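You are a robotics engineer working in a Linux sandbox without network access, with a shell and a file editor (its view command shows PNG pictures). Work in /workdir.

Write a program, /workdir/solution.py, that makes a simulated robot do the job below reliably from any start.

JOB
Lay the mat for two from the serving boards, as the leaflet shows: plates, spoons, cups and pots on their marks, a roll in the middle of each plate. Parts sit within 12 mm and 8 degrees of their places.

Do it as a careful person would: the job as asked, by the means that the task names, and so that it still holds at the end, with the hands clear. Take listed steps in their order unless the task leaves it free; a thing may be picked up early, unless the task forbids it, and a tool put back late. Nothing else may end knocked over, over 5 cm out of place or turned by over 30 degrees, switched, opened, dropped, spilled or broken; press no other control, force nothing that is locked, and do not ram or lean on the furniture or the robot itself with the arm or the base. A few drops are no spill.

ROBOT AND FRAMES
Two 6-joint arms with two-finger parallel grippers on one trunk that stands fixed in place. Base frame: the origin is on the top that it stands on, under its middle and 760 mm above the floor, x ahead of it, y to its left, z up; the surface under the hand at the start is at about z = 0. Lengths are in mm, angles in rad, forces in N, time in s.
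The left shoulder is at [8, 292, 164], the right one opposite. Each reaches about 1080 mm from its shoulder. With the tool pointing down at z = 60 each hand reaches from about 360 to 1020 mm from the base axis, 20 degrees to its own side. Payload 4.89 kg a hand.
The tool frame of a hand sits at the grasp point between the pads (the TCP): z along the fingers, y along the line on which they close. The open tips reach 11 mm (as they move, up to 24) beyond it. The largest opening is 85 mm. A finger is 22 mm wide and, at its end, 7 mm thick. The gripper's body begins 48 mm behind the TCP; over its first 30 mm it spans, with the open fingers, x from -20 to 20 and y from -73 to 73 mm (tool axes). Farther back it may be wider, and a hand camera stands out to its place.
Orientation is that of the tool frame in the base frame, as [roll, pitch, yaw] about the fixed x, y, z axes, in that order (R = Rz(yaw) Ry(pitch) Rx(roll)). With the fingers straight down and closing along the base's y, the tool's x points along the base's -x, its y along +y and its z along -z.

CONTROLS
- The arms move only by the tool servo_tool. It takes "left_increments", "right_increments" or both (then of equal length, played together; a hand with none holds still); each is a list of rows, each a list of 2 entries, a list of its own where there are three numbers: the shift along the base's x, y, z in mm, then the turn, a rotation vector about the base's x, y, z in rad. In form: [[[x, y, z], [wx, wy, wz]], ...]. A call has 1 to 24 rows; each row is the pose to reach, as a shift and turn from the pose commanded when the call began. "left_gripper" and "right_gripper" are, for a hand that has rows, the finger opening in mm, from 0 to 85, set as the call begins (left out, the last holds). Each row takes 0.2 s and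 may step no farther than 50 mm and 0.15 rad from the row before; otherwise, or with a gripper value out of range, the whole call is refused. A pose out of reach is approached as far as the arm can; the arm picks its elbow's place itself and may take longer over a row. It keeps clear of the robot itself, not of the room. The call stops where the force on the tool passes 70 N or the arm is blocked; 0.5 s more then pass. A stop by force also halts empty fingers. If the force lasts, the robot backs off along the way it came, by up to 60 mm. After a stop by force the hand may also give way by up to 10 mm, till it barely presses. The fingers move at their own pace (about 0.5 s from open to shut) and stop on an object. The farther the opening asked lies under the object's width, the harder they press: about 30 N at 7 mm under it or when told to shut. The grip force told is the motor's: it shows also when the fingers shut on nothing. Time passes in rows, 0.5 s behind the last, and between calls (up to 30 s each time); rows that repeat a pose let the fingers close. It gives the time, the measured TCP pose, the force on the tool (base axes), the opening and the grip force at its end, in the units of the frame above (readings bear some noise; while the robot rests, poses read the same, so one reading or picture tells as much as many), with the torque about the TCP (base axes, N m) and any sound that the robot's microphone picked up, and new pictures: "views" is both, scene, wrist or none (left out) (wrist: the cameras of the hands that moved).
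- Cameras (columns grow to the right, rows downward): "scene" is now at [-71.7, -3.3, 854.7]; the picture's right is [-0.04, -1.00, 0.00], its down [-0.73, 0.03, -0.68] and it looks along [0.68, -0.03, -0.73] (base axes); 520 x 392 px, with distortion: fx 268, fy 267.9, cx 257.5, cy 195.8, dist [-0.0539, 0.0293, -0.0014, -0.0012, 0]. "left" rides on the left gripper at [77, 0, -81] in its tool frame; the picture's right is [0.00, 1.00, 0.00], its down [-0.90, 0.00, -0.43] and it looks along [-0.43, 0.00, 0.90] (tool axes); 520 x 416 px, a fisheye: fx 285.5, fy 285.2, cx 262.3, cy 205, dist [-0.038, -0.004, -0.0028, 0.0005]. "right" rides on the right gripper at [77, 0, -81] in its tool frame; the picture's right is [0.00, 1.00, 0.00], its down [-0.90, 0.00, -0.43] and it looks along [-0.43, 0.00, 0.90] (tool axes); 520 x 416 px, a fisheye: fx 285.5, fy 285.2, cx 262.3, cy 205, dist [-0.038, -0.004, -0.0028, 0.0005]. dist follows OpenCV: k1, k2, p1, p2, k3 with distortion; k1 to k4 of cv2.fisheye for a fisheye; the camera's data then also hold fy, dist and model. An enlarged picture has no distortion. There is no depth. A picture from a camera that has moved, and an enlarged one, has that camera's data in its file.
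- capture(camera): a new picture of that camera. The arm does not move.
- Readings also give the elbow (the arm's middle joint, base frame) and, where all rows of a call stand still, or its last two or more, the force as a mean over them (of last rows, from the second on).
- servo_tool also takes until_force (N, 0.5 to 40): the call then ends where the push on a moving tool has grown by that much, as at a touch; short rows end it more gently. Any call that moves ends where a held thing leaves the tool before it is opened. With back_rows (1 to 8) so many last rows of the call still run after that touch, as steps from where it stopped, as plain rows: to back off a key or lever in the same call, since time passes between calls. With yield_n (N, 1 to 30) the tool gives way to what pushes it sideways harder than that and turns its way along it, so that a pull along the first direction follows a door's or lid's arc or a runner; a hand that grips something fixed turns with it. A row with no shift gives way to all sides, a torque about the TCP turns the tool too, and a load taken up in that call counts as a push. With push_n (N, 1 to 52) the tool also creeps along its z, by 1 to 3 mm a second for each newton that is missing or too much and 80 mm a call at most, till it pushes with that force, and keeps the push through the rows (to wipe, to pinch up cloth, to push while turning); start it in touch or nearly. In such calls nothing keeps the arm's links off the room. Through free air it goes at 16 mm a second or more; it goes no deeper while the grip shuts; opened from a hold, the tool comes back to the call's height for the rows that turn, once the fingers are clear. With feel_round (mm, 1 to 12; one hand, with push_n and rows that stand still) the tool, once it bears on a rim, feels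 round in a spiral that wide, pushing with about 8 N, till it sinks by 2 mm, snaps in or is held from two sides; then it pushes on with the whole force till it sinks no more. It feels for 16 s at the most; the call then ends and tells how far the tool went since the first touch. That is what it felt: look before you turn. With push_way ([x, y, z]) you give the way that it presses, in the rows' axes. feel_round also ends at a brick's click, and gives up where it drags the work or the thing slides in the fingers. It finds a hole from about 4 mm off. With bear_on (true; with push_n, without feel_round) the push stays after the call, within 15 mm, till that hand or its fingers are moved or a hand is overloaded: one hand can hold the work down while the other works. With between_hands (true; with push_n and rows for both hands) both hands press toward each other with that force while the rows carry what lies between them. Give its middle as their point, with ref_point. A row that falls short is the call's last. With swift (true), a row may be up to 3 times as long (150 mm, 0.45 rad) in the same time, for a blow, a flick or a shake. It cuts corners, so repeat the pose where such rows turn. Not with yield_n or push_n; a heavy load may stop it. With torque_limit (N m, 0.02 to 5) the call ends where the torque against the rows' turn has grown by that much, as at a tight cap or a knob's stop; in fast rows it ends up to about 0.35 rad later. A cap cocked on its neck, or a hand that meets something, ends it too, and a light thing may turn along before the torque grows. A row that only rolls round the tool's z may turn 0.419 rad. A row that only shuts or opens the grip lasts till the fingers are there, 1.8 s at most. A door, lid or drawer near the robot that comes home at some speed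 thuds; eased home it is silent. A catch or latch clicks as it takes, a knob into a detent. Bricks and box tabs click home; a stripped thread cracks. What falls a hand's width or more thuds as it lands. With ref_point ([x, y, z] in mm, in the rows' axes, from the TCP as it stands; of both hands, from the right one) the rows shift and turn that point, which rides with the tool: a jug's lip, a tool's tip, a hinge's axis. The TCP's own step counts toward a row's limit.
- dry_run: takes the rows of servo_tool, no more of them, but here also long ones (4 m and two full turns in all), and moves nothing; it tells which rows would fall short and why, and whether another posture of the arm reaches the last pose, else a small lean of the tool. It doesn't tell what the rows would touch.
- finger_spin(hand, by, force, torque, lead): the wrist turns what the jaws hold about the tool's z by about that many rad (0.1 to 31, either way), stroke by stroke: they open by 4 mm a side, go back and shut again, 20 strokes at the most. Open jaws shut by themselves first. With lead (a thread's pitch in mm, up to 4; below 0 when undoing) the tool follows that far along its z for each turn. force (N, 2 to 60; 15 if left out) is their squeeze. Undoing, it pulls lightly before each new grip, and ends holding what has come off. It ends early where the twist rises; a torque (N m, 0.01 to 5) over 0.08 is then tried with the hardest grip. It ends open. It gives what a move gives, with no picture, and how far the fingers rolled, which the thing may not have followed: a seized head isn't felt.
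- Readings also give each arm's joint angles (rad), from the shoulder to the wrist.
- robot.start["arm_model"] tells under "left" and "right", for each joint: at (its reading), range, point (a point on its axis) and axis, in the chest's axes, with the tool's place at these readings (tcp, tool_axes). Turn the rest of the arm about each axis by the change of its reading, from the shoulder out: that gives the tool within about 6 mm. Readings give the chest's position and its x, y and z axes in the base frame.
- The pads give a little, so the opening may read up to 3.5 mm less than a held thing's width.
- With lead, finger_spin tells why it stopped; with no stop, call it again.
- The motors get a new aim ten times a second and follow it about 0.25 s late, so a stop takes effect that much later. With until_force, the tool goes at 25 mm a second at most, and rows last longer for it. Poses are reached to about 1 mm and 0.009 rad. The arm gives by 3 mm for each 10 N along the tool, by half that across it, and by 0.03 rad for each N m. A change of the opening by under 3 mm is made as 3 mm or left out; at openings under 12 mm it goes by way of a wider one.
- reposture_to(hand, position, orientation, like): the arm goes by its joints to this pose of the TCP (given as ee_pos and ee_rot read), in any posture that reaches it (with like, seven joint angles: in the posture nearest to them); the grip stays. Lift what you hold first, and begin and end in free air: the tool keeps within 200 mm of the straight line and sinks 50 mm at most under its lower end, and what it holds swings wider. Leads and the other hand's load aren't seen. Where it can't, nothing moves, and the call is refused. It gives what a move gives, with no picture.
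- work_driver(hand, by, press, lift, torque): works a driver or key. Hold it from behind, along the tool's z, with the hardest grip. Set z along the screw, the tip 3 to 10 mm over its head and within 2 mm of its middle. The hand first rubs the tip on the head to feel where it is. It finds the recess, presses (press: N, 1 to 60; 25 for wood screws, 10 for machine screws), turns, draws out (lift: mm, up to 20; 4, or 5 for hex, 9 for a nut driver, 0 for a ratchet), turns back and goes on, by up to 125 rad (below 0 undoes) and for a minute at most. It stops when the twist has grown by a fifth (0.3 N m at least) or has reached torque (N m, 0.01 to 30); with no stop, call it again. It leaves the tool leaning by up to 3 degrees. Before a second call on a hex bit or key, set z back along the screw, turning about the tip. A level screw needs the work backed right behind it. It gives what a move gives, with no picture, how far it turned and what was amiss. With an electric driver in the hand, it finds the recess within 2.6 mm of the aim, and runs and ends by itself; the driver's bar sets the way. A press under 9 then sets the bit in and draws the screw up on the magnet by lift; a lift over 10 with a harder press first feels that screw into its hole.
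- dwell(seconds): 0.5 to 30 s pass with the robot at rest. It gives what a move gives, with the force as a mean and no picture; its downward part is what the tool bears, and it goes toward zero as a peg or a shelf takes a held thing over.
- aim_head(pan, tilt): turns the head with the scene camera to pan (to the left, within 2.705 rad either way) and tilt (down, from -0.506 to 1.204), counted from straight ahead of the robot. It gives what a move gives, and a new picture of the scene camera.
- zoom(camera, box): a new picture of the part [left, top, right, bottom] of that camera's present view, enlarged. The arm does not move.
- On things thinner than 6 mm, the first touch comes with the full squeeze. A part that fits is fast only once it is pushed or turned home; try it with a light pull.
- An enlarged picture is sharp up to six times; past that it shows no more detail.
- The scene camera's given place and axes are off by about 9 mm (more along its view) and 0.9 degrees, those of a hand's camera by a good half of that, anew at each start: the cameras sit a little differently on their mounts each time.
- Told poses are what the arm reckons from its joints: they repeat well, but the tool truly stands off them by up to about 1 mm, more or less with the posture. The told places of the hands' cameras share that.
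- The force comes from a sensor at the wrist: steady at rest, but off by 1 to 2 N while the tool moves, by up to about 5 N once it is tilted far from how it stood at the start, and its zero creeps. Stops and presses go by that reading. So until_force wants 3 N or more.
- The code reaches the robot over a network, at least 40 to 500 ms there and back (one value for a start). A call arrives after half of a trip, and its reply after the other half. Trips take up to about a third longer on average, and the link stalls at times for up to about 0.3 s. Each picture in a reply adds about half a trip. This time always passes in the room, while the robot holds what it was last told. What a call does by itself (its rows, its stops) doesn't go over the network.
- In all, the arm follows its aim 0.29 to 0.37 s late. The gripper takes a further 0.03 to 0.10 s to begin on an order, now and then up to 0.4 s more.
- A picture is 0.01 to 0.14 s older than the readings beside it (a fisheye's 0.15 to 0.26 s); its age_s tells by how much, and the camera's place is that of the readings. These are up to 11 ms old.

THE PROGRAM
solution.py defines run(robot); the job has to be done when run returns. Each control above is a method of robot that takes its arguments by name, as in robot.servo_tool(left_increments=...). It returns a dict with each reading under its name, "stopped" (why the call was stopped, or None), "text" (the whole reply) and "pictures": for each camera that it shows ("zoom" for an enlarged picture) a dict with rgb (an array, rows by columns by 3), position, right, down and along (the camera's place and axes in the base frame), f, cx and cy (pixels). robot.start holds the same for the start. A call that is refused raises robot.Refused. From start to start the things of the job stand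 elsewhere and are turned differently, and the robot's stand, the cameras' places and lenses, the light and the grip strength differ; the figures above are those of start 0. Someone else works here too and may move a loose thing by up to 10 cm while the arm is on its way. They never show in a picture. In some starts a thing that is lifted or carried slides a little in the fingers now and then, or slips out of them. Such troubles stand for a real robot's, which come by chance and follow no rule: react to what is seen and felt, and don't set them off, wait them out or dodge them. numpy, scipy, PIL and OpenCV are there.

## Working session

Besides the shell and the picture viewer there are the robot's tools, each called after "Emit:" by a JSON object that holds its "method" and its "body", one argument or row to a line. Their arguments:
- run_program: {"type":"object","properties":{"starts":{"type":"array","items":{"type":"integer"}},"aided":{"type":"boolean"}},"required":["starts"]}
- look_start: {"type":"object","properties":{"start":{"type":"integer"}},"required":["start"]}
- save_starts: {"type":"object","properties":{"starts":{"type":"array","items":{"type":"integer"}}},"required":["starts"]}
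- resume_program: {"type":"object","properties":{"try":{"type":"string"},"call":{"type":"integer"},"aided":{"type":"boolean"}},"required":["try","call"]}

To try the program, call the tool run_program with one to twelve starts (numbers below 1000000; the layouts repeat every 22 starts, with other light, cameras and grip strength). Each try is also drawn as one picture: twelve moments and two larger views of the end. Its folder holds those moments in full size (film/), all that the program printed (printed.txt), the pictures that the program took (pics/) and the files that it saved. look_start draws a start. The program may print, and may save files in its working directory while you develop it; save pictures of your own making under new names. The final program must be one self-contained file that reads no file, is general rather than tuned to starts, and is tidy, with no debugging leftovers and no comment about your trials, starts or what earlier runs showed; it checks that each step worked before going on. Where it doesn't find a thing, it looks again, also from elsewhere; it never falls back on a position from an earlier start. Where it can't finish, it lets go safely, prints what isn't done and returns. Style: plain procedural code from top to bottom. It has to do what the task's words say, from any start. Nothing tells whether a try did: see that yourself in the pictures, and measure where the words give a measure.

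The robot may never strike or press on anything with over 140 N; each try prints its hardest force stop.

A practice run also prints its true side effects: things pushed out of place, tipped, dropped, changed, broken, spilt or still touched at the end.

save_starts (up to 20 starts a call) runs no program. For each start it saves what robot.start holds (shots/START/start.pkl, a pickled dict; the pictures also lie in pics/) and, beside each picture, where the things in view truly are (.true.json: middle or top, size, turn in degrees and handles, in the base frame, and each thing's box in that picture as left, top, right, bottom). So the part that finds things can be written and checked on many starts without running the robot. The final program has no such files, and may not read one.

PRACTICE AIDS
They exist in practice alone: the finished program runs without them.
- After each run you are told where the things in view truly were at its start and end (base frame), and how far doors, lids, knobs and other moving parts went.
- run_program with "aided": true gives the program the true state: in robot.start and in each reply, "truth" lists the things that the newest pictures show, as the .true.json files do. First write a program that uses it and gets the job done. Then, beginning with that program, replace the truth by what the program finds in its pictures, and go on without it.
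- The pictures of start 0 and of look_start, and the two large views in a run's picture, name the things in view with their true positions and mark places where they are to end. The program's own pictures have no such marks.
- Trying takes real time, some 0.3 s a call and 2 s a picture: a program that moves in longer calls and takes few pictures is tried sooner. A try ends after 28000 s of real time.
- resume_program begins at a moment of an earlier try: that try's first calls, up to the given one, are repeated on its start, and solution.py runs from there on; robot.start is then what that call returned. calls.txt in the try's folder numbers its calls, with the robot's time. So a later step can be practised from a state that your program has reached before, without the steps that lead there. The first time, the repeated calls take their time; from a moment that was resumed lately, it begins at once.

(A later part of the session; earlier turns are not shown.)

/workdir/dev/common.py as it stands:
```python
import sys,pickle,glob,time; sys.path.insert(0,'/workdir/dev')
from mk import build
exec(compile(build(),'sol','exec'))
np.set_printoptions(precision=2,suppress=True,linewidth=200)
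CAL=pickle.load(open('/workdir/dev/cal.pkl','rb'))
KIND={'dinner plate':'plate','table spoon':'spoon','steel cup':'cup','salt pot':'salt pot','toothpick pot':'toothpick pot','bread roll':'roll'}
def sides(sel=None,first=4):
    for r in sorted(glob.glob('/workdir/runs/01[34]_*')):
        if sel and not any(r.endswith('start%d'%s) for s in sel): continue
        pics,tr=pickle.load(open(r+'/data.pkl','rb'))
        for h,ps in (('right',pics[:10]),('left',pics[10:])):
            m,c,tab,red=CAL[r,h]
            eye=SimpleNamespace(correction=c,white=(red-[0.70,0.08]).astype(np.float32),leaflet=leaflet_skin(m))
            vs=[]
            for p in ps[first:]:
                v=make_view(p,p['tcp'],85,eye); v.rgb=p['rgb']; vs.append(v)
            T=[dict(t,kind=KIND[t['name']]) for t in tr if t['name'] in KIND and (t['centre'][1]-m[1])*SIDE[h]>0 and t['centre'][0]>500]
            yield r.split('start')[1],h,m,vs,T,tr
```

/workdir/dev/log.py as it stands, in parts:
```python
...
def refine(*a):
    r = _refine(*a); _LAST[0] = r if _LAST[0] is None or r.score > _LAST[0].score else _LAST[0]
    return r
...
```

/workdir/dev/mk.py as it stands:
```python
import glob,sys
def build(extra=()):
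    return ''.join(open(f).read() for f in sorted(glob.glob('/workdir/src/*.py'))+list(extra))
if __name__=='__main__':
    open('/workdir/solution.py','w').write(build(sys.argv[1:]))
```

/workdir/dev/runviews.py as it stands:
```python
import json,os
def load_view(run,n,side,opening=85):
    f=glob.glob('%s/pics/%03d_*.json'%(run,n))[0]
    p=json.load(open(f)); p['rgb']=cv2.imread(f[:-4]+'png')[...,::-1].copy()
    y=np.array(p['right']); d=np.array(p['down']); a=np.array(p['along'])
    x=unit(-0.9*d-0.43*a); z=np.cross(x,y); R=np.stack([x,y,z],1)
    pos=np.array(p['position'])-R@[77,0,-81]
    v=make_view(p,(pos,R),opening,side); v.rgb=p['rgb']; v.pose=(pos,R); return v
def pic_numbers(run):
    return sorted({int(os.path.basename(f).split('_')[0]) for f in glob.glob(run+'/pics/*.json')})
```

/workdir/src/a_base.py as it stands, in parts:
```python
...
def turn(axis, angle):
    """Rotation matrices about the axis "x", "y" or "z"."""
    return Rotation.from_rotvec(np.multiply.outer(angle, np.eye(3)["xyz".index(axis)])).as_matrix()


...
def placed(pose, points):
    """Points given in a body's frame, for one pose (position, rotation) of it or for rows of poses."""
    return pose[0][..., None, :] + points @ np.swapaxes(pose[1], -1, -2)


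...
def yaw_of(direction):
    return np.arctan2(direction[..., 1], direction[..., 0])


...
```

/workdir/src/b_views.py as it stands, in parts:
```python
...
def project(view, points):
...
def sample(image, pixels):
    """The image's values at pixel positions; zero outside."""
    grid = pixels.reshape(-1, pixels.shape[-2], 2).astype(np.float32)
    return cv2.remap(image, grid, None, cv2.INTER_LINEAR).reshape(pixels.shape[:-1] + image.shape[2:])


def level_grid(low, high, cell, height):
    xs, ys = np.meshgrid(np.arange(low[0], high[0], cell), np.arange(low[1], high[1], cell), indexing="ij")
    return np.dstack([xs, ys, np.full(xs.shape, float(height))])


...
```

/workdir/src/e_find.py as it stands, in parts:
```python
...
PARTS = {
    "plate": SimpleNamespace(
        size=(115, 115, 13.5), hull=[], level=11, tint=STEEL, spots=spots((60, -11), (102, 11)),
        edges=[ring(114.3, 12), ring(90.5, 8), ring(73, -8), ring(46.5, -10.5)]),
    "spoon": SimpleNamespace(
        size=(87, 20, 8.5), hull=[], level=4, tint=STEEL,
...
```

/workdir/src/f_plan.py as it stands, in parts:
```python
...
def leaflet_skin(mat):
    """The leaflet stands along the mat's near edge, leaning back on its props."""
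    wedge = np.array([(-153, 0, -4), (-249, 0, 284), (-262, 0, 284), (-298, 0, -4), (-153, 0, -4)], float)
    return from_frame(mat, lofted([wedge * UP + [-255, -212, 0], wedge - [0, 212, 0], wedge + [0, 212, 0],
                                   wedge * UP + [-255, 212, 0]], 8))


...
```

```bash
cd /workdir; ls runs | tail -8; cut -c1-200 runs/016_start2/log.txt | head -48; grep -n "roll" runs/016_start2/log.txt | grep "MOVE" | cut -c1-200
```

```text
014_start43
015_start0
016_start10
016_start11
016_start12
016_start17
016_start2
016_start20
[20]   print [761.6 -38.9   4.   -1.9] [ -2.1   8.6   2.4  -1.2   1.2 -10.2] 0.77
[20]   print [761.6 -38.9   4.   -1.9] [] 0.77
[20]   locate right 14.6s clock 32.4 board [ 701.9 -527.2    8.    -0. ] flask 0
[20]      plate         [ 650.4 -557.6   21.5] yaw -0.0 tilt 0 sc 0.46    err [ 0.4  1.4 -0.5] yaw 0.0 tilt 0
[20]      spoon         [ 688.5 -354.2    8.1] yaw 7.5 tilt 0 sc 0.21    err [  0.5 -11.2  -2.9] yaw 11.5 tilt 0
[20]      cup           [ 809.8 -648.2   43.1] yaw -0.7 tilt 0 sc 0.41    err [-0.2  1.8 -0.9] yaw 0.0 tilt 0
[20]      salt pot      [ 796.3 -397.    45.9] yaw 4.1 tilt 0 sc 0.30    err [0.3 1.  0.9] yaw 0.0 tilt 0
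[20]      roll          [ 881.1 -510.4   25.3] yaw 96.8 tilt 0 sc 0.48    err [ 0.1  0.6 -0.7] yaw -0.2 tilt 21
[38]   print [761.9 -39.3   4.   -0.9] [  2.3  -1.1  -8.8  -1.4  -1.3 -10.5] 0.86
[38]   print [761.9 -39.3   4.   -0.9] [] 0.86
[38]   locate left 13.4s clock 74.8 board [741.8 431.    8.    0. ] flask 1980
[38]      plate         [691.  464.7  21.5] yaw 0.0 tilt 0 sc 0.33    err [ 1.   1.7 -0.5] yaw 0.0 tilt 0
[38]      spoon         [722.7 279.   13.2] yaw 9.7 tilt 0 sc 0.29    err [ 0.7  1.  -0.8] yaw 0.7 tilt 1
[38]      cup           [885.5 299.9  44. ] yaw -4.7 tilt 0 sc 0.41    err [-0.5  1.9 -0. ] yaw 0.0 tilt 0
[38]      toothpick pot [853.  465.1  45.8] yaw -0.9 tilt 0 sc 0.48    err [1.  0.1 0.8] yaw 0.0 tilt 0
[38]      roll          [871.4 401.   27.4] yaw 180.0 tilt 0 sc 0.45    err [ 1.4  1.  -0.6] yaw -0.0 tilt 0
[38] MOVE ('right', 'spoon') cost 84 [ 688.5 -354.2    8.1] -> [755.5 -72.9  12.5] tool [ 688.5 -354.2   35.2] [  0.   0. -10.] [755.5 -72.9  39.5] [  0.   0. -10.] lift 29
[40]     close look True [-2.   1.  -0.3] 0.17
[41]     servo r 19 uf 5 pos [ 689.3 -354.7   42.4] F [-0.5  0.6  1.7] w 22.1 | stopped in row 19 (right hand): the force on the tool changed by as much as was asked; the commanded pose now lies on th
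[42] TROUBLE the fingers met something on their way to the spoon
[56]   print [761.5 -38.8   4.   -1.5] [] 0.78
[56]   locate right 5.8s clock 121.4 board [ 701.9 -527.2    8.    -0. ] flask 0
[56]      plate         [ 650.5 -557.9   21.5] yaw -0.0 tilt 0 sc 0.47    err [ 0.5  1.1 -0.5] yaw 0.0 tilt 0
[56]      spoon         [ 689.1 -355.6   10.8] yaw 8.5 tilt 0 sc 0.19    err [  1.1 -12.6  -0.2] yaw 12.5 tilt 0
[56]      cup           [ 812.2 -650.1   43. ] yaw -0.6 tilt 0 sc 0.43    err [ 2.2 -0.1 -1. ] yaw 0.0 tilt 0
[56]      salt pot      [ 796.7 -397.    45.4] yaw 7.6 tilt 0 sc 0.27    err [0.7 1.  0.4] yaw 0.0 tilt 0
[56]      roll          [ 881.6 -510.4   25.4] yaw 96.8 tilt 0 sc 0.49    err [ 0.6  0.6 -0.6] yaw -0.2 tilt 21
[56] MOVE ('right', 'spoon') cost 84 [ 689.1 -355.6   10.8] -> [755.5 -72.9  12.5] tool [ 689.1 -355.6   35.2] [  0.   0. -10.] [755.5 -72.9  36.9] [  0.   0. -10.] lift 27
[58]     close look True [-0.  -2.4 -0. ] 0.13
[59]     servo r 19 uf 5 pos [ 689.5 -355.9   42.4] F [0.1 0.7 1.9] w 22.4 | stopped in row 19 (right hand): the force on the tool changed by as much as was asked; the commanded pose now lies on the r
[60] TROUBLE the fingers met something on their way to the spoon
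[74]   print [761.6 -38.8   4.   -1.2] [] 0.79
[74]   locate right 5.7s clock 159.4 board [ 701.9 -527.2    8.    -0. ] flask 0
[74]      plate         [ 650.7 -557.6   21.5] yaw -0.0 tilt 0 sc 0.45    err [ 0.7  1.4 -0.5] yaw 0.0 tilt 0
[74]      spoon         [ 689.3 -354.5    7.2] yaw 7.7 tilt 0 sc 0.20    err [  1.3 -11.5  -3.8] yaw 11.7 tilt 0
[74]      cup           [ 809.9 -647.8   43. ] yaw -2.4 tilt 0 sc 0.44    err [-0.1  2.2 -1. ] yaw 0.0 tilt 0
[74]      salt pot      [ 796.6 -397.1   46. ] yaw 6.0 tilt 0 sc 0.29    err [0.6 0.9 1. ] yaw 0.0 tilt 0
[74]      roll          [ 881.3 -510.4   25.7] yaw 97.0 tilt 0 sc 0.55    err [ 0.3  0.6 -0.3] yaw 0.0 tilt 21
[74] MOVE ('right', 'spoon') cost 84 [ 689.3 -354.5    7.2] -> [755.5 -72.9  12.5] tool [ 689.3 -354.5   35.2] [  0.   0. -10.] [755.5 -72.9  40.5] [  0.   0. -10.] lift 30
[76]     close look True [2.4 5.3 0.1] 0.13
[77]     servo r 19 uf 5 pos [ 689.3 -354.3   42. ] F [0.  0.9 1.4] w 22.4 | stopped in row 19 (right hand): the force on the tool changed by as much as was asked; the commanded pose now lies on the r
[78] TROUBLE the fingers met something on their way to the spoon
[92]   print [761.3 -38.8   4.   -1.2] [] 0.78
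[92]   locate right 5.6s clock 197.4 board [ 701.9 -527.2    8.    -0. ] flask 0
[92]      plate         [ 650.7 -557.5   21.5] yaw -0.0 tilt 0 sc 0.45    err [ 0.7  1.5 -0.5] yaw 0.0 tilt 0
[92]      spoon         [ 689.5 -354.7    7.2] yaw 7.8 tilt 0 sc 0.20    err [  1.5 -11.7  -3.8] yaw 11.8 tilt 0
[92]      cup           [ 809.9 -648.    42.8] yaw -1.3 tilt 0 sc 0.43    err [-0.1  2.  -1.2] yaw 0.0 tilt 0
[92]      salt pot      [ 796.4 -397.    46. ] yaw 9.7 tilt 0 sc 0.29    err [0.4 1.  1. ] yaw 0.0 tilt 0
305:[527] MOVE ('left', 'roll') cost 45 [871.6 401.2  28.2] -> [788.4  79.5  26.5] tool [871.6 401.2  35.2] [  0.   0. -10.] [788.4  79.5  33.5] [  0.   0. -10.] lift 70
316:[545] MOVE ('left', 'roll') cost 45 [869.8 458.5  28.3] -> [788.4  79.5  26.5] tool [869.8 458.5  35.3] [  0.   0. -10.] [788.4  79.5  33.5] [  0.   0. -10.] lift 70
```

```bash
cd /workdir && for s in 10 17; do echo == $s; grep -A9 "MOVE ('[a-z]*', 'plate')" runs/016_start$s/log.txt | grep "MOVE\|servo\|holds\|TROUBLE\|close" | cut -c1-215 | head -44; grep "      plate" runs/016_start$s/log.txt | cut -c1-110 | head -16;  done
```

```text
== 10
[62] MOVE ('right', 'plate') cost 44 [ 645.7 -608.7   21.5] -> [ 787.3 -222.9   17.5] tool [ 591.6 -702.3   37.3] [ 4.2  7.3 -5.4] [ 787.2 -331.    33.3] [ 0.   8.4 -5.4] lift 125
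[64]     close look True [0.  2.2 0.3] 0.32
[65]     servo r 21 uf 5 pos [ 592.  -702.6   37.4] F [-1.1 -3.4 -0.8] w 23.9 | None []
[66]     servo r 4 uf None pos [ 592.2 -702.7   38.7] F [-1.4 -3.5  3. ] w 12.0 | None []
[66]     holds True 12.0 37.5 [-1.4 -3.5  3. ] [116. -36.  -9.]
[67]     servo r 12 uf None pos [ 591.1 -702.2  160.8] F [-1.4 -3.5 -3.4] w 5.5 | None []
[67]     holds True 5.5 36.2 [-1.4 -3.5 -3.4] [ 30. -11.   5.]
[68]     servo r 21 uf None pos [ 787.4 -330.7  162.8] F [-1.8 -3.7 -2.4] w 5.5 | None []
[68]     holds True 5.5 36.3 [-1.8 -3.7 -2.4] [ 20. -14. -22.]
[69]     servo r 22 uf 14 pos [ 787.6 -328.3   36.5] F [-0.9 -8.7  6.1] w 11.2 | None []
[85] MOVE ('left', 'plate') cost 51 [620.4 457.2  21.5] -> [786.4  77.2  17.5] tool [697.5 534.2  39.3] [-5.4 -5.4 -6.4] [814.6 182.5  35.3] [-2.  -7.4 -6.4] lift 125
[87]     close look True [-1.7  0.3 -0.2] 0.23
[88]     servo l 20 uf 5 pos [697.8 534.   39.2] F [1.6 1.3 0.5] w 23.9 | None []
[89]     servo l 4 uf None pos [697.4 534.4  40. ] F [2.5 1.9 4.3] w 16.0 | None []
[89]     holds True 16.0 37.9 [2.5 1.9 4.3] [-65.  47.  -9.]
[90]     holds True 5.5 36.9 [ 1.7  0.8 -2.5] [  0.   6. -13.]
[91]     holds True 5.5 36.9 [ 1.5  0.  -1. ] [ 28.   5. -18.]
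[92]     servo l 22 uf 14 pos [815.7 181.9  98.5] F [ 1.5  0.  -0.1] w 5.5 | stopped in row 14 (left hand): the force on the tool changed by as much as was asked; the commanded pose now lies on the row's line, as fa
[108] MOVE ('left', 'plate') cost 30 [794.  101.7  17.5] -> [786.4  77.2  17.5] tool [822.2 207.   35.3] [-2.  -7.4 -6.4] [814.6 182.5  35.3] [-2.  -7.4 -6.4] lift 125
[111]     close look True [0.8 0.9 1.1] 0.29
[112]     servo l 21 uf 5 pos [821.7 206.2  35.3] F [1.8 0.1 1.1] w 24.3 | None []
[113]     holds True 15.6 37.1 [ 1.8 -0.1  3.1] [-71.  31. -30.]
[114]     holds True 6.5 37.2 [ 1.4 -0.3 -1.9] [ 21.   8. -16.]
[115]     holds True 6.5 37.8 [ 1.6  0.7 -2.2] [  9.  11. -18.]
[116]     servo l 21 uf 14 pos [815.  182.7  96.4] F [2.  0.5 0.5] w 6.5 | stopped in row 13 (left hand): the force on the tool changed by as much as was asked; the commanded pose now lies on the row's line, as far 
[133] MOVE ('left', 'plate') cost 30 [793.1 101.8  17.5] -> [786.4  77.2  17.5] tool [821.4 207.   35.3] [-2.  -7.4 -6.4] [814.6 182.5  35.3] [-2.  -7.4 -6.4] lift 125
[136]     close look True [0.8 0.7 0.5] 0.30
[137]     servo l 21 uf 5 pos [821.1 206.6  35.1] F [1.9 1.6 0.3] w 23.9 | None []
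[138]     holds True 15.6 37.9 [1.3 0.2 3.1] [-73.  28. -21.]
[139]     holds True 6.1 36.8 [ 1.9  0.8 -2.4] [  6.  14. -21.]
[140]     holds True 6.1 36.9 [ 3.2  0.5 -1.3] [ 18.  24. -36.]
[141]     servo l 21 uf 14 pos [815.8 181.5  88.7] F [ 1.3 -1.5  2.8] w 6.5 | stopped in row 15 (left hand): the force on the tool changed by as much as was asked; the commanded pose now lies on the row's line, as f
[158] MOVE ('left', 'plate') cost 30 [792.9  97.1  17.5] -> [786.4  77.2  17.5] tool [821.1 202.3  35.3] [-2.  -7.4 -6.4] [814.6 182.5  35.3] [-2.  -7.4 -6.4] lift 125
[161]     close look True [0.7 1.3 0.7] 0.31
[162]     servo l 21 uf 5 pos [821.5 202.3  35.2] F [2.6 0.9 0.8] w 24.3 | None []
[163]     holds True 15.6 38.3 [1.1 1.  3.3] [-76.  23. -28.]
[164]     holds True 6.1 37.1 [ 1.6  0.8 -2.1] [  9.  11. -17.]
[165]     holds True 6.1 37.3 [ 2.1  1.2 -1.9] [  9.  15. -19.]
[166]     servo l 21 uf 14 pos [815.  182.1  97.3] F [ 2.3  0.  -0.3] w 6.1 | stopped in row 13 (left hand): the force on the tool changed by as much as was asked; the commanded pose now lies on the row's line, as f
[183] MOVE ('left', 'plate') cost 30 [793.5 101.7  17.5] -> [786.4  77.2  17.5] tool [821.7 207.   35.3] [-2.  -7.4 -6.4] [814.6 182.5  35.3] [-2.  -7.4 -6.4] lift 125
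[186]     close look True [0.1 1.7 0.8] 0.28
[187]     servo l 21 uf 5 pos [821.1 206.8  35.4] F [1.4 0.9 0. ] w 23.6 | None []
[188]     servo l 4 uf None pos [821.2 206.7  36.3] F [2.3 0.9 3.7] w 15.6 | None []
[188]     holds True 15.6 38.1 [2.3 0.9 3.7] [-71.  27. -29.]
[20]      plate         [ 645.6 -608.9   21.5] yaw 0.0 tilt 0 sc 0.43    err [ 0.6 -0.9 -0.5] yaw 0.0 tilt 0
[38]      plate         [620.4 457.2  21.5] yaw -0.0 tilt 0 sc 0.29    err [ 0.4 -0.8 -0.5] yaw 0.0 tilt 0
[62]      plate         [ 645.7 -608.7   21.5] yaw 0.0 tilt 0 sc 0.41    err [ 0.7 -0.7 -0.5] yaw 0.0 tilt 0
[85]      plate         [ 786.1 -223.2   17.5] yaw 90.0 tilt 0 sc 0.50 ON err [ 1.1 -1.2 -0.5] yaw 0.0 tilt 0
[108]      plate         [794.  101.7  17.5] yaw -0.0 tilt 0 sc 0.51    err [-0.  -1.3 -0.5] yaw 0.0 tilt 0
[133]      plate         [793.1 101.8  17.5] yaw -0.0 tilt 0 sc 0.51    err [ 0.1 -1.2 -0.5] yaw 0.0 tilt 0
[158]      plate         [792.9  97.1  17.5] yaw -105.0 tilt 0 sc 0.49    err [-0.1 -0.9 -0.5] yaw 0.0 tilt 0
[183]      plate         [793.5 101.7  17.5] yaw -0.0 tilt 0 sc 0.51    err [-0.5 -1.3 -0.5] yaw 0.0 tilt 0
[208]      plate         [793.5 102.7  17.5] yaw -0.0 tilt 0 sc 0.51    err [-0.5 -1.3 -0.5] yaw 0.0 tilt 0
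[233]      plate         [793.   99.4  17.5] yaw -0.0 tilt 0 sc 0.50    err [-0.  -0.6 -0.5] yaw 0.0 tilt 0
[258]      plate         [793.1 100.   17.5] yaw -0.0 tilt 0 sc 0.51    err [ 0.1 -1.  -0.5] yaw 0.0 tilt 0
[281]      plate         [ 786.3 -223.2   17.5] yaw 90.0 tilt 0 sc 0.52 ON err [ 1.3 -1.2 -0.5] yaw 0.0 tilt 0
[304]      plate         [793.1 100.   17.5] yaw -0.0 tilt 0 sc 0.50    err [ 0.1 -1.  -0.5] yaw 0.0 tilt 0
[327]      plate         [793.  100.1  17.5] yaw -0.0 tilt 0 sc 0.51    err [-0.  -0.9 -0.5] yaw 0.0 tilt 0
[343]      plate         [793.1 100.1  17.5] yaw -0.0 tilt 0 sc 0.50    err [ 0.1 -0.9 -0.5] yaw 0.0 tilt 0
[366]      plate         [793.1 100.2  17.5] yaw -0.0 tilt 0 sc 0.50    err [ 0.1 -0.8 -0.5] yaw 0.0 tilt 0
== 17
[63] MOVE ('right', 'plate') cost 42 [ 675.6 -543.    21.5] -> [ 786.4 -222.3   17.5] tool [ 647.4 -648.3   39.3] [ 2.   7.4 -6.4] [ 786.4 -331.3   35.3] [-0.   7.6 -6.4] lift 125
[66]     close look True [1.  1.9 0.6] 0.39
[67]     servo r 20 uf 5 pos [ 647.2 -648.3   39.1] F [-1.2  0.5 -1.9] w 24.5 | None []
[68]     holds True 14.3 42.9 [-1.4  2.   1.6] [ 73. -63.  13.]
[69]     servo r 12 uf None pos [ 647.3 -648.7  163.1] F [-0.8  0.9 -4.1] w 5.1 | None []
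[69]     holds True 5.1 40.4 [-0.8  0.9 -4.1] [-3. -9. -7.]
[70]     servo r 18 uf None pos [ 786.5 -331.4  164.1] F [-1.  -0.1 -4.1] w 5.1 | None []
[70]     holds True 5.1 40.6 [-1.  -0.1 -4.1] [ 8. -8. -5.]
[71]     servo r 22 uf 14 pos [ 786.6 -331.2  101.6] F [-0.4  1.8 -3. ] w 5.1 | stopped in row 14 (right hand): the force on the tool changed by as much as was asked; the commanded pose now lies on the row's line, a
[88] MOVE ('right', 'plate') cost 42 [ 787.4 -251.3   17.5] -> [ 786.4 -222.3   17.5] tool [ 787.4 -360.3   35.3] [-0.   7.6 -6.4] [ 786.4 -331.3   35.3] [-0.   7.6 -6.4] lift 125
[90]     close look True [-0.7 -1.3  1.5] 0.27
[91]     servo r 21 uf 5 pos [ 787.7 -363.1   38.1] F [-0.8  0.9 -2. ] w 24.1 | stopped in row 21 (right hand): the force on the tool changed by as much as was asked; the commanded pose now lies on the row's line, a
[92] TROUBLE the fingers met something on their way to the plate
[106] MOVE ('right', 'plate') cost 42 [ 787.3 -251.5   17.5] -> [ 786.4 -222.3   17.5] tool [ 787.3 -360.5   35.3] [-0.   7.6 -6.4] [ 786.4 -331.3   35.3] [-0.   7.6 -6.4] lift 125
[109]     close look True [1.1 2.6 1.2] 0.36
[110]     servo r 21 uf 5 pos [ 787.9 -363.4   38.1] F [-1.1  0.4 -1.4] w 24.1 | stopped in row 21 (right hand): the force on the tool changed by as much as was asked; the commanded pose now lies on the row's line, 
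[111] TROUBLE the fingers met something on their way to the plate
[126] MOVE ('right', 'plate') cost 42 [ 787.3 -251.6   17.5] -> [ 786.4 -222.3   17.5] tool [ 787.3 -360.6   35.3] [-0.   7.6 -6.4] [ 786.4 -331.3   35.3] [-0.   7.6 -6.4] lift 125
[128]     close look True [-0.5 -0.8  1.6] 0.28
[129]     servo r 21 uf 5 pos [ 787.4 -363.    37.6] F [-0.5  0.9 -0.4] w 23.5 | stopped in row 21 (right hand): the force on the tool changed by as much as was asked; the commanded pose now lies on the row's line, 
[130] TROUBLE the fingers met something on their way to the plate
[144] MOVE ('right', 'plate') cost 42 [ 787.2 -251.5   17.5] -> [ 786.4 -222.3   17.5] tool [ 787.3 -360.5   35.3] [-0.   7.6 -6.4] [ 786.4 -331.3   35.3] [-0.   7.6 -6.4] lift 125
[147]     close look True [ 0.4 -0.7  2. ] 0.39
[148]     servo r 21 uf 5 pos [ 787.8 -362.5   37.9] F [-0.2  0.4 -1.5] w 24.1 | stopped in row 21 (right hand): the force on the tool changed by as much as was asked; the commanded pose now lies on the row's line, 
[149] TROUBLE the fingers met something on their way to the plate
[164] MOVE ('right', 'plate') cost 42 [ 787.3 -251.4   17.5] -> [ 786.4 -222.3   17.5] tool [ 787.3 -360.4   35.3] [-0.   7.6 -6.4] [ 786.4 -331.3   35.3] [-0.   7.6 -6.4] lift 125
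[167]     close look True [1.3 2.5 1. ] 0.37
[168]     servo r 21 uf 5 pos [ 787.7 -362.    37.9] F [-1.5  0.4 -1.5] w 24.1 | stopped in row 21 (right hand): the force on the tool changed by as much as was asked; the commanded pose now lies on the row's line, 
[169] TROUBLE the fingers met something on their way to the plate
[184] MOVE ('left', 'plate') cost 55 [689.  462.6  21.5] -> [785.5  77.2  17.5] tool [612.  385.6  39.3] [ 5.4  5.4 -6.4] [708.5 154.3  35.3] [ 5.4 -5.4 -6.4] lift 125
[186]     close look True [0.3 0.  0.5] 0.27
[187]     servo l 20 uf 5 pos [612.3 385.2  39.6] F [1.4 1.7 1.2] w 24.5 | None []
[188]     servo l 4 uf None pos [612.3 385.4  41.1] F [2.4 2.  3.6] w 16.0 | None []
[188]     holds True 16.0 43.0 [2.4 2.  3.6] [ 33. -29.  -5.]
[189]     holds True 5.1 41.0 [ 1.2  1.3 -1.1] [-36.  26.  -2.]
[191]     holds True 5.1 40.8 [-2.2  1.1 -2.8] [-10. -10.   4.]
[192]     servo l 22 uf 14 pos [710.3 153.6 106. ] F [-0.9  0.3  0.9] w 5.1 | stopped in row 13 (left hand): the force on the tool changed by as much as was asked; the commanded pose now lies on the row's line, as f
[209] MOVE ('left', 'plate') cost 42 [764.9  97.6  17.5] -> [785.5  77.2  17.5] tool [793.3 202.9  35.3] [-2.  -7.4 -6.4] [785.6 186.2  35.3] [-0.  -7.6 -6.4] lift 125
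[211]     close look True [-1.4 -2.6  0.6] 0.52
[212]     servo l 21 uf 5 pos [792.7 202.7  35.7] F [-0.8 -0.5 -0.9] w 24.1 | None []
[213]     servo l 4 uf None pos [792.9 201.8  36.9] F [-0.4 -3.7  3.2] w 14.3 | None []
[213]     holds True 14.3 42.9 [-0.4 -3.7  3.2] [-69.  59.  31.]
[214]     holds True 4.8 40.4 [-0.6 -0.3 -2.7] [11.  0.  1.]
[215]     holds True 4.8 40.3 [-1.9 -0.3 -2.6] [ 10. -10.  17.]
[20]      plate         [ 675.9 -543.1   21.5] yaw 0.0 tilt 0 sc 0.58    err [ 0.9 -0.1 -0.5] yaw 0.0 tilt 0
[38]      plate         [689.  462.6  21.5] yaw 0.0 tilt 0 sc 0.44    err [-1.  -0.4 -0.5] yaw 0.0 tilt 0
[63]      plate         [ 675.6 -543.    21.5] yaw -0.0 tilt 0 sc 0.58    err [ 0.6 -0.  -0.5] yaw 0.0 tilt 0
[88]      plate         [ 787.4 -251.3   17.5] yaw 0.0 tilt 0 sc 0.47    err [ 0.4 -0.3 -0.5] yaw 0.0 tilt 0
[106]      plate         [ 787.3 -251.5   17.5] yaw 0.0 tilt 0 sc 0.47    err [ 0.3 -0.5 -0.5] yaw 0.0 tilt 0
[126]      plate         [ 787.3 -251.6   17.5] yaw 0.0 tilt 0 sc 0.47    err [ 0.3 -0.6 -0.5] yaw 0.0 tilt 0
[144]      plate         [ 787.2 -251.5   17.5] yaw 0.0 tilt 0 sc 0.48    err [ 0.2 -0.5 -0.5] yaw 0.0 tilt 0
[164]      plate         [ 787.3 -251.4   17.5] yaw 0.0 tilt 0 sc 0.47    err [ 0.3 -0.4 -0.5] yaw 0.0 tilt 0
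[184]      plate         [ 787.4 -251.5   17.5] yaw 0.0 tilt 0 sc 0.48    err [ 0.4 -0.5 -0.5] yaw 0.0 tilt 0
[209]      plate         [764.9  97.6  17.5] yaw -45.1 tilt 0 sc 0.58    err [-1.1 -0.4 -0.5] yaw 0.0 tilt 0
[232]      plate         [785.6  98.   17.5] yaw -90.1 tilt 0 sc 0.53    err [-0.4 -0.  -0.5] yaw 0.0 tilt 0
[255]      plate         [785.8 105.1  17.5] yaw -90.1 tilt 0 sc 0.52    err [-1.2 -0.9 -0.5] yaw 0.0 tilt 0
[278]      plate         [785.6 106.8  17.5] yaw -0.0 tilt 0 sc 0.56    err [-1.4 -0.2 -0.5] yaw 0.0 tilt 0
[301]      plate         [786.4 108.   17.5] yaw 0.0 tilt 0 sc 0.56    err [-0.6 -1.  -0.5] yaw 0.0 tilt 0
[324]      plate         [785.6 105.7  17.5] yaw -90.0 tilt 0 sc 0.55    err [-1.4 -0.3 -0.5] yaw 0.0 tilt 0
[347]      plate         [786.2 107.6  17.5] yaw -0.0 tilt 0 sc 0.55    err [-0.8 -0.4 -0.5] yaw 0.0 tilt 0
```

```bash
cd /workdir && cat > dev/t_v.py <<'E'
exec(open('/workdir/dev/common.py').read()); exec(open('/workdir/dev/runviews.py').read())
run='runs/016_start2'; N=pic_numbers(run)
m=np.array([761.6,-38.9,4,-0.0019]); side=SimpleNamespace(mat=m,correction=np.array([-2.1,8.6,2.4,-1.2,1.2,-10.2]),white=np.zeros(2,np.float32),leaflet=leaflet_skin(m))
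ns=N[2:10]
vs=[load_view(run,n,side) for n in ns]
true=(np.array([688.5,-342,11]),turn('z',np.radians(-4))); false=(np.array([688.5,-354.2,8.1]),turn('z',np.radians(7.5)))
g=level_grid((570,-420),(810,-280),0.5,12)
ims=[]
for v in vs:
    im=sample(v.rgb,project(v,g))
    if im.mean()>20: ims.append(im)
im=ims[0].copy()
for pose,c in((true,(0,255,0)),(false,(255,0,255))):
    for l in PARTS['spoon'].edges:
        p=(placed(pose,l)[:,:2]-[570,-420])*2; cv2.polylines(im,[p[:,::-1].astype(np.int32)],False,c)
cv2.imwrite('v/a.png',np.hstack(ims[:5]+[im])[...,::-1])
for pose in (true,false):
    f=refine(vs,'spoon',[pose],(2,2,2,.02,.02,.02)); print(f.pose[0],np.degrees(yaw_of(f.pose[1][:,0])),f.score)
E
python dev/t_v.py
```

```text
[ 687.45 -341.8     9.28] -3.94355932346147 0.25635650928547216
[ 688.5  -354.16    8.13] 7.576659038185815 0.19069081220694659
```

View /workdir/v/a.png

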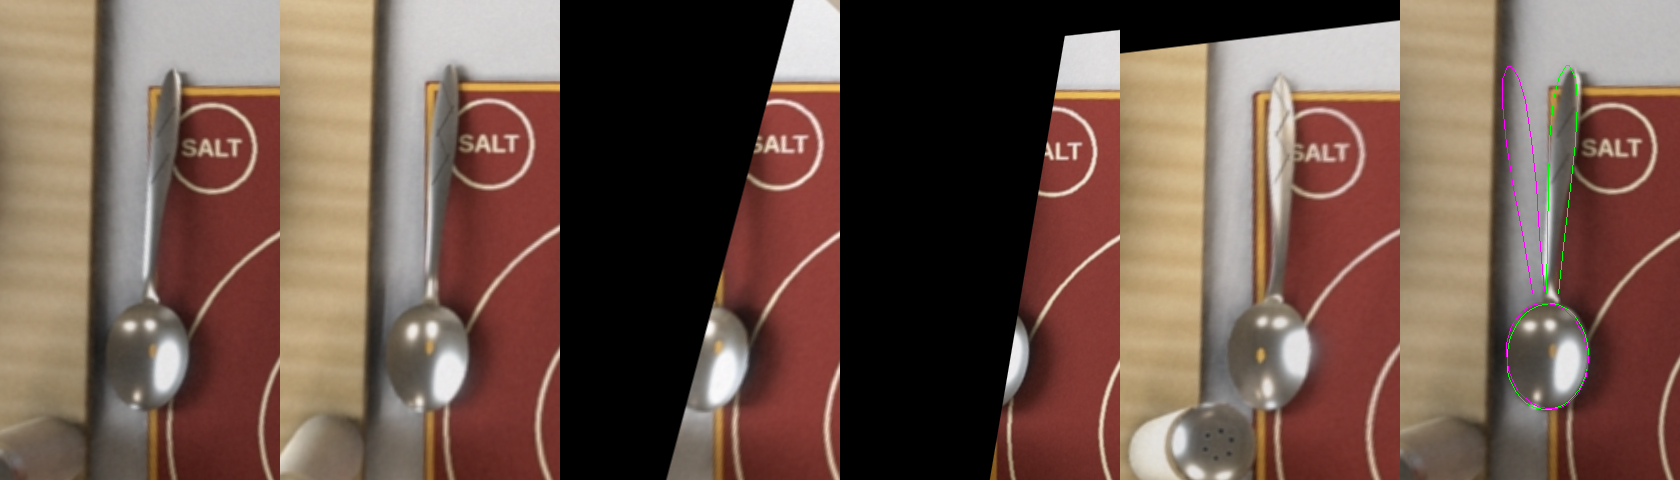

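```bash
cd /workdir && sed -n '305,312p' runs/016_start2/log.txt | cut -c1-200; grep -n "close look False" -B1 -A9 runs/016_start2/log.txt | grep "close\|MOVE\|plate  \|spoon  " | cut -c1-150; echo ==10; grep -n "close look False" -B1 -A9 runs/016_start10/log.txt | grep "close\|MOVE\|cup  \|spoon  "| cut -c1-190; echo ==12; grep -n "TROUBLE" -B5 -A8 runs/016_start12/log.txt | cut -c1-190;  echo ==20; grep -n "TROUBLE" -B6 -A8 runs/016_start20/log.txt | cut -c1-190; grep -h "close look" runs/016_start{11,12,17,20}/log.txt | awk '{print $NF}' | sort -n | head -8 | tr '\n' ' '
```

```text
[527] MOVE ('left', 'roll') cost 45 [871.6 401.2  28.2] -> [788.4  79.5  26.5] tool [871.6 401.2  35.2] [  0.   0. -10.] [788.4  79.5  33.5] [  0.   0. -10.] lift 70
[529]     close look True [-0.6 -0.4 -1. ] 0.54
[530]     servo l 19 uf 5 pos [871.6 401.6  61.1] F [ 0.  -1.  -1.1] w 72.5 | stopped in row 16 (left hand): the force on the tool changed by as much as was asked; the commanded pose now lies on the r
[531] TROUBLE the fingers met something on their way to the roll
[545]   print [762.2 -39.4   4.   -0.9] [] 0.54
[545]   locate left 2.3s clock 1156.4 board [741.8 431.    8.    0. ] flask 1980
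[545]      plate         [789.3  80.3  17.5] yaw -45.1 tilt 0 sc 0.49 ON err [ 1.3  1.3 -0.5] yaw 0.0 tilt 0
[545]      spoon         [802.7 226.3  11.4] yaw 179.5 tilt 0 sc 0.37 ON err [ 1.7  1.3 -0.6] yaw -0.5 tilt 0
122-[214] MOVE ('left', 'plate') cost 45 [775.4  98.6  17.5] -> [787.6  78.7  17.5] tool [698.4 175.7  35.3] [ 5.4 -5.4 -6.4] [710.6 155.8  35.3] [ 5.
123:[217]     close look False [-7.  -0.   0.9] 0.32
127-[232]      plate         [769.6  98.4  17.5] yaw -45.0 tilt 0 sc 0.51    err [ 1.6  0.4 -0.5] yaw 0.0 tilt 0
128-[232]      spoon         [722.6 278.9  12.8] yaw 9.6 tilt 0 sc 0.29    err [ 0.6  0.9 -1.2] yaw 0.6 tilt 1
132-[232] MOVE ('left', 'plate') cost 48 [769.6  98.4  17.5] -> [787.6  78.7  17.5] tool [692.6 175.6  35.3] [ 5.4 -5.4 -6.4] [710.6 155.8  35.3] [ 5.
157-[275] MOVE ('right', 'spoon') cost 45 [ 689.3 -354.4    7.7] -> [800.  -75.3  12.5] tool [ 689.3 -354.4   35.2] [  0.   0. -10.] [800.  -75.3  40.
158:[277]     close look False [-3.   0.9  0.1] 0.11
162-[291]      plate         [ 650.6 -557.5   21.5] yaw -0.0 tilt 0 sc 0.45    err [ 0.6  1.5 -0.5] yaw 0.0 tilt 0
163-[291]      spoon         [ 688.6 -356.8   14.7] yaw 9.3 tilt 0 sc 0.20    err [  0.6 -13.8   3.7] yaw 13.3 tilt 0
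167-[291] MOVE ('right', 'spoon') cost 46 [ 688.6 -356.8   14.7] -> [800.  -75.3  12.5] tool [ 688.6 -356.8   35.2] [  0.   0. -10.] [800.  -75.3  33.
225-[391] MOVE ('right', 'spoon') cost 46 [ 689.2 -357.    14.6] -> [800.  -75.3  12.5] tool [ 689.2 -357.    35.2] [  0.   0. -10.] [800.  -75.3  33.
226:[393]     close look False [ 0.   4.5 -0.2] 0.12
230-[407]      plate         [ 650.7 -557.7   21.5] yaw -0.0 tilt 0 sc 0.44    err [ 0.7  1.3 -0.5] yaw 0.0 tilt 0
231-[407]      spoon         [ 688.9 -354.9   10. ] yaw 7.4 tilt 0 sc 0.20    err [  0.9 -11.9  -1. ] yaw 11.4 tilt 0
235-[407] MOVE ('left', 'spoon') cost 59 [722.6 278.9  13. ] -> [800.7 224.9  12.5] tool [722.6 278.9  35.2] [  0.   0. -10.] [800.7 224.9  34.7] [  0
==10
192-[327] MOVE ('left', 'spoon') cost 18 [727.  314.4  13.8] -> [691.  327.2  16.5] tool [727.  314.4  35.2] [  0.   0. -10.] [691.  327.2  37.9] [  0.   0. -10.] lift 28
193:[329]     close look False [-7.4  1.  -0.5] 0.17
198-[343]      spoon         [727.7 314.4  14.4] yaw 179.8 tilt 0 sc 0.33    err [ 0.7 -0.6 -1.6] yaw -0.2 tilt 0
199-[343]      cup           [583.2 225.1  26.3] yaw -93.3 tilt 90 sc 0.25    err [1.2 0.1 1.3] yaw 0.0 tilt 86
202-[343] MOVE ('left', 'spoon') cost 18 [727.7 314.4  14.4] -> [691.  327.2  16.5] tool [727.7 314.4  35.2] [  0.   0. -10.] [691.  327.2  37.3] [  0.   0. -10.] lift 27
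286-[482] MOVE ('left', 'cup') cost 32 [632.5 434.9  34.8] -> [652.2 223.2  40. ] tool [628.4 430.5  34.8] [ 4.8  5.2 -7.1] [652.2 223.2  46. ] [ 0.  -7.1 -7.1] lift 75
287:[484]     close look False [-1.1 -6.6  0.4] 0.10
292-[498]      spoon         [726.7 314.4  14.7] yaw 179.2 tilt 0 sc 0.34    err [ 0.7 -0.6 -1.3] yaw 0.2 tilt 0
293-[498]      cup           [632.5 435.   35. ] yaw -133.0 tilt 90 sc 0.25    err [0.5 0.  2. ] yaw 0.0 tilt 86
296-[498] MOVE ('left', 'cup') cost 32 [632.5 435.   35. ] -> [652.2 223.2  40. ] tool [628.4 430.7  35. ] [ 4.8  5.2 -7.1] [652.2 223.2  46. ] [ 0.  -7.1 -7.1] lift 75
==12
90-[154] MOVE ('left', 'spoon') cost 61 [821.1 388.7  14.2] -> [798.2 223.7  12.5] tool [821.1 388.7  35.2] [  0.   0. -10.] [798.2 223.7  33.4] [  0.   0. -10.] lift 130
91-[156]     close look True [0.5 0.1 0.4] 0.30
92-[157]     servo l 19 uf 5 pos [821.1 388.9  35.1] F [-0.2 -0.2  0.9] w 21.6 | None []
93-[158]     holds False 0.0 24.5 [-0.2 -0.3  0.8] [ 5. -1.  0.]
94-[158]     holds False 0.0 24.5 [-0.2 -0.3  0.8] [ 5. -1.  0.]
95:[160] TROUBLE the fingers missed the spoon
96-[174]   print [759.5 -40.6   4.   -1. ] [] 0.65
97-[174]   locate left 5.7s clock 408.2 board [739.4 429.8   8.    0. ] flask 1980
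98-[174]      plate         [787.   79.2  17.5] yaw -75.0 tilt 0 sc 0.58 ON err [-1.   0.2 -0.5] yaw 0.0 tilt 0
99-[174]      spoon         [789.  453.   15.6] yaw -112.4 tilt 0 sc 0.37    err [-1.   1.  -0.4] yaw -0.4 tilt 0
100-[174]      cup           [879.1 300.8  44.2] yaw -25.0 tilt 0 sc 0.30    err [-2.9 -1.2  0.2] yaw 0.0 tilt 0
101-[174]      toothpick pot [856.  543.9  44.4] yaw 9.0 tilt 0 sc 0.51    err [-1.  -1.1 -0.6] yaw 0.0 tilt 0
102-[174]      roll          [923.3 447.3  24.9] yaw -77.5 tilt 0 sc 0.57    err [-1.7 -0.7 -0.1] yaw 0.5 tilt 16
103-[174] MOVE ('left', 'spoon') cost 67 [789.  453.   15.6] -> [798.2 223.7  12.5] tool [787.  448.2  36.3] [ 1.1  2.7 -9.6] [793.  223.7  33.2] [ 3.  -0.  -9.6] lift 130
==20
77-[138]     close look True [ 0.3 -0.9  0.4] 0.27
78-[139]     servo l 19 uf 5 pos [768.  412.5  35.7] F [ 0.8 -0.2  1.2] w 22.0 | None []
79-[140]     holds True 8.5 23.0 [ 0.8 -0.2  0.7] [ 5. 11.  1.]
80-[141]     holds True 8.5 22.8 [ 0.5 -0.5 -0.5] [ 7.  8. -2.]
81-[142]     servo l 18 uf None pos [779.8 357.6  80.5] F [0.9 0.  0.6] w 0.0 | stopped in row 8 (left hand): the held thing left the tool; the commanded pose is now the measured one []
82-[142]     holds False 0.0 17.9 [0.9 0.  0.6] [ 0. 14. -1.]
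83:[144] TROUBLE the left hand was held up on its way (stopped in row 8 (left hand): the held thing left the tool; the commanded pose is now the measured one)
84-[158]   print [760.6   9.7   4.   -0.2] [] 0.63
85-[158]   locate left 11.6s clock 395.7 board [740.2 480.1   8.    0. ] flask 1980
86-[158]      plate         [789.3 128.4  17.5] yaw -45.1 tilt 0 sc 0.49 ON err [-0.7  0.4 -0.5] yaw 0.0 tilt 0
87-[158]      spoon         [792.1 396.   14.8] yaw -116.0 tilt 0 sc 0.38    err [ 0.1  0.  -1.2] yaw -0.0 tilt 0
88-[158]      cup           [869.7 497.9  43.8] yaw -152.8 tilt 0 sc 0.38    err [-1.3 -1.1 -0.2] yaw 0.0 tilt 0
89-[158]      toothpick pot [905.4 602.3  44.7] yaw 1.5 tilt 0 sc 0.23    err [-1.6  1.3 -0.3] yaw 0.0 tilt 0
90-[158]      roll          [815.6 618.9  28. ] yaw -109.7 tilt 0 sc 0.56    err [-0.4 -0.1  0. ] yaw -0.7 tilt 0
91-[158] MOVE ('left', 'spoon') cost 54 [792.1 396.   14.8] -> [799.  274.   12.5] tool [792.1 396.   35.2] [  0.   0. -10.] [799.  274.   32.9] [  0.   0. -10.] lift 100
0.14 0.15 0.16 0.16 0.16 0.20 0.21 0.22 
```

```bash
cd /workdir && grep -A8 "MOVE ('left', 'cup')" runs/016_start10/log.txt | grep -v "print\|locate" | cut -c1-200; grep "      cup" runs/016_start10/log.txt | tail -7 | cut -c1-120;  grep -A7 "MOVE ('left', 'toothpick" runs/016_start17/log.txt | grep -v "print\|locate" | cut -c1-200
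```

```text
[459] MOVE ('left', 'cup') cost 102 [583.1 225.2  26.3] -> [631.  435.2  35.3] tool [582.7 219.8  28.2] [-0.2 -2.6 -9.7] [627.1 431.3  37.3] [-1.8 -1.8 -9.7] lift 34
[461]     close look True [-0.2  0.2  0.2] 0.44
[462]     servo l 20 uf 5 pos [582.8 219.6  28.3] F [ 0.6  1.1 -0.2] w 73.9 | None []
[463]     holds True 52.8 37.1 [ 0.9  1.  -0.5] [-18.  13.  -1.]
[464]     holds True 52.8 37.4 [ 0.3  0.7 -1.6] [-15.   6.  -2.]
[465]     holds True 52.8 37.7 [ 0.7  0.9 -1.9] [-18.  13.   0.]
[466]     servo l 5 uf 3.5 pos [627.3 431.3  36.4] F [1.  0.8 1. ] w 52.8 | stopped in row 5 (left hand): the force on the tool changed by as much as was asked; the commanded pose now lies on the row'
--
[482] MOVE ('left', 'cup') cost 32 [632.5 434.9  34.8] -> [652.2 223.2  40. ] tool [628.4 430.5  34.8] [ 4.8  5.2 -7.1] [652.2 223.2  46. ] [ 0.  -7.1 -7.1] lift 75
[484]     close look False [-1.1 -6.6  0.4] 0.10
[484] TROUBLE the cup is not where it was seen
[498]      plate         [793.1 100.1  17.5] yaw -0.0 tilt 0 sc 0.50    err [ 0.1 -0.9 -0.5] yaw 0.0 tilt 0
[498]      spoon         [726.7 314.4  14.7] yaw 179.2 tilt 0 sc 0.34    err [ 0.7 -0.6 -1.3] yaw 0.2 tilt 0
[498]      cup           [632.5 435.   35. ] yaw -133.0 tilt 90 sc 0.25    err [0.5 0.  2. ] yaw 0.0 tilt 86
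[498]      toothpick pot [785.9 405.7  44.6] yaw -7.3 tilt 0 sc 0.44    err [-1.1 -1.3 -0.4] yaw 0.0 tilt 0
--
[498] MOVE ('left', 'cup') cost 32 [632.5 435.   35. ] -> [652.2 223.2  40. ] tool [628.4 430.7  35. ] [ 4.8  5.2 -7.1] [652.2 223.2  46. ] [ 0.  -7.1 -7.1] lift 75
[500]     close look True [-1.2 -6.6  0.1] 0.12
[501]     servo l 19 uf 5 pos [628.7 430.8  34.5] F [-0.9 -0.2 -1. ] w 74.5 | None []
[502]     holds True 52.8 37.0 [-0.8 -0.2 -0.8] [  9. -10.   1.]
[503]     holds True 52.8 37.2 [-0.6 -0.5 -2.4] [ 18. -13.   5.]
[504]     holds True 52.8 37.8 [ 0.9  1.3 -1.3] [-20.  12.  -9.]
[505]     servo l 13 uf 3.5 pos [652.4 222.3  47.8] F [1.7 1.2 1.4] w 52.8 | stopped in row 13 (left hand): the force on the tool changed by as much as was asked; the commanded pose now lies on the ro
[482]      cup           [632.5 434.9  34.8] yaw -133.0 tilt 90 sc 0.25    err [ 0.5 -0.1  1.8] yaw 0.0 tilt 86
[498]      cup           [632.5 435.   35. ] yaw -133.0 tilt 90 sc 0.25    err [0.5 0.  2. ] yaw 0.0 tilt 86
[521]      cup           [652.7 218.1  39.4] yaw -90.7 tilt 0 sc 0.42 ON err [ 0.7  1.1 -0.6] yaw 0.0 tilt 0
[544]      cup           [653.5 -76.4  36.9] yaw 164.7 tilt 0 sc 0.42 ON err [ 0.5  0.6 -3.1] yaw 0.0 tilt 0
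[568]      cup           [650.7 217.3  37.3] yaw -91.5 tilt 0 sc 0.42 ON err [-1.3  0.3 -2.7] yaw 0.0 tilt 0
[591]      cup           [653.7 -76.6  36.8] yaw 163.7 tilt 0 sc 0.44 ON err [ 0.7  0.4 -3.2] yaw 0.0 tilt 0
[605]      cup           [651.3 216.2  38.9] yaw -91.7 tilt 0 sc 0.41 ON err [-0.7 -0.8 -1.1] yaw 0.0 tilt 0
[607] MOVE ('left', 'toothpick pot') cost 70 [829.1 630.6  17.8] -> [641.2  -1.1  41. ] tool [829.2 640.9  27. ] [-0.  -4.2 -9.1] [649.1   3.5  51.3] [-7.9 -4.5 -4.2] lift 123
[609]     close look True [ 3.4 -0.1  0.1] 0.20
[610]     servo l 20 uf 5 pos [828.9 640.6  26.8] F [-2.   0.5 -0.7] w 56.1 | None []
[611]     holds True 35.4 34.3 [-1.7  0.8  0.2] [-10. -18.   9.]
[612]     holds True 35.4 33.8 [-1.8  0.9 -0.5] [-12. -17.   9.]
[614]     holds True 35.4 33.7 [ 2.3 -1.  -1. ] [  6.  26. -27.]
[615]     servo l 18 uf 3.5 pos [649.5   3.7  49.4] F [ 2.2 -0.3  0.9] w 35.4 | stopped in row 18 (left hand): the force on the tool changed by as much as was asked; the commanded pose now lies on the
```

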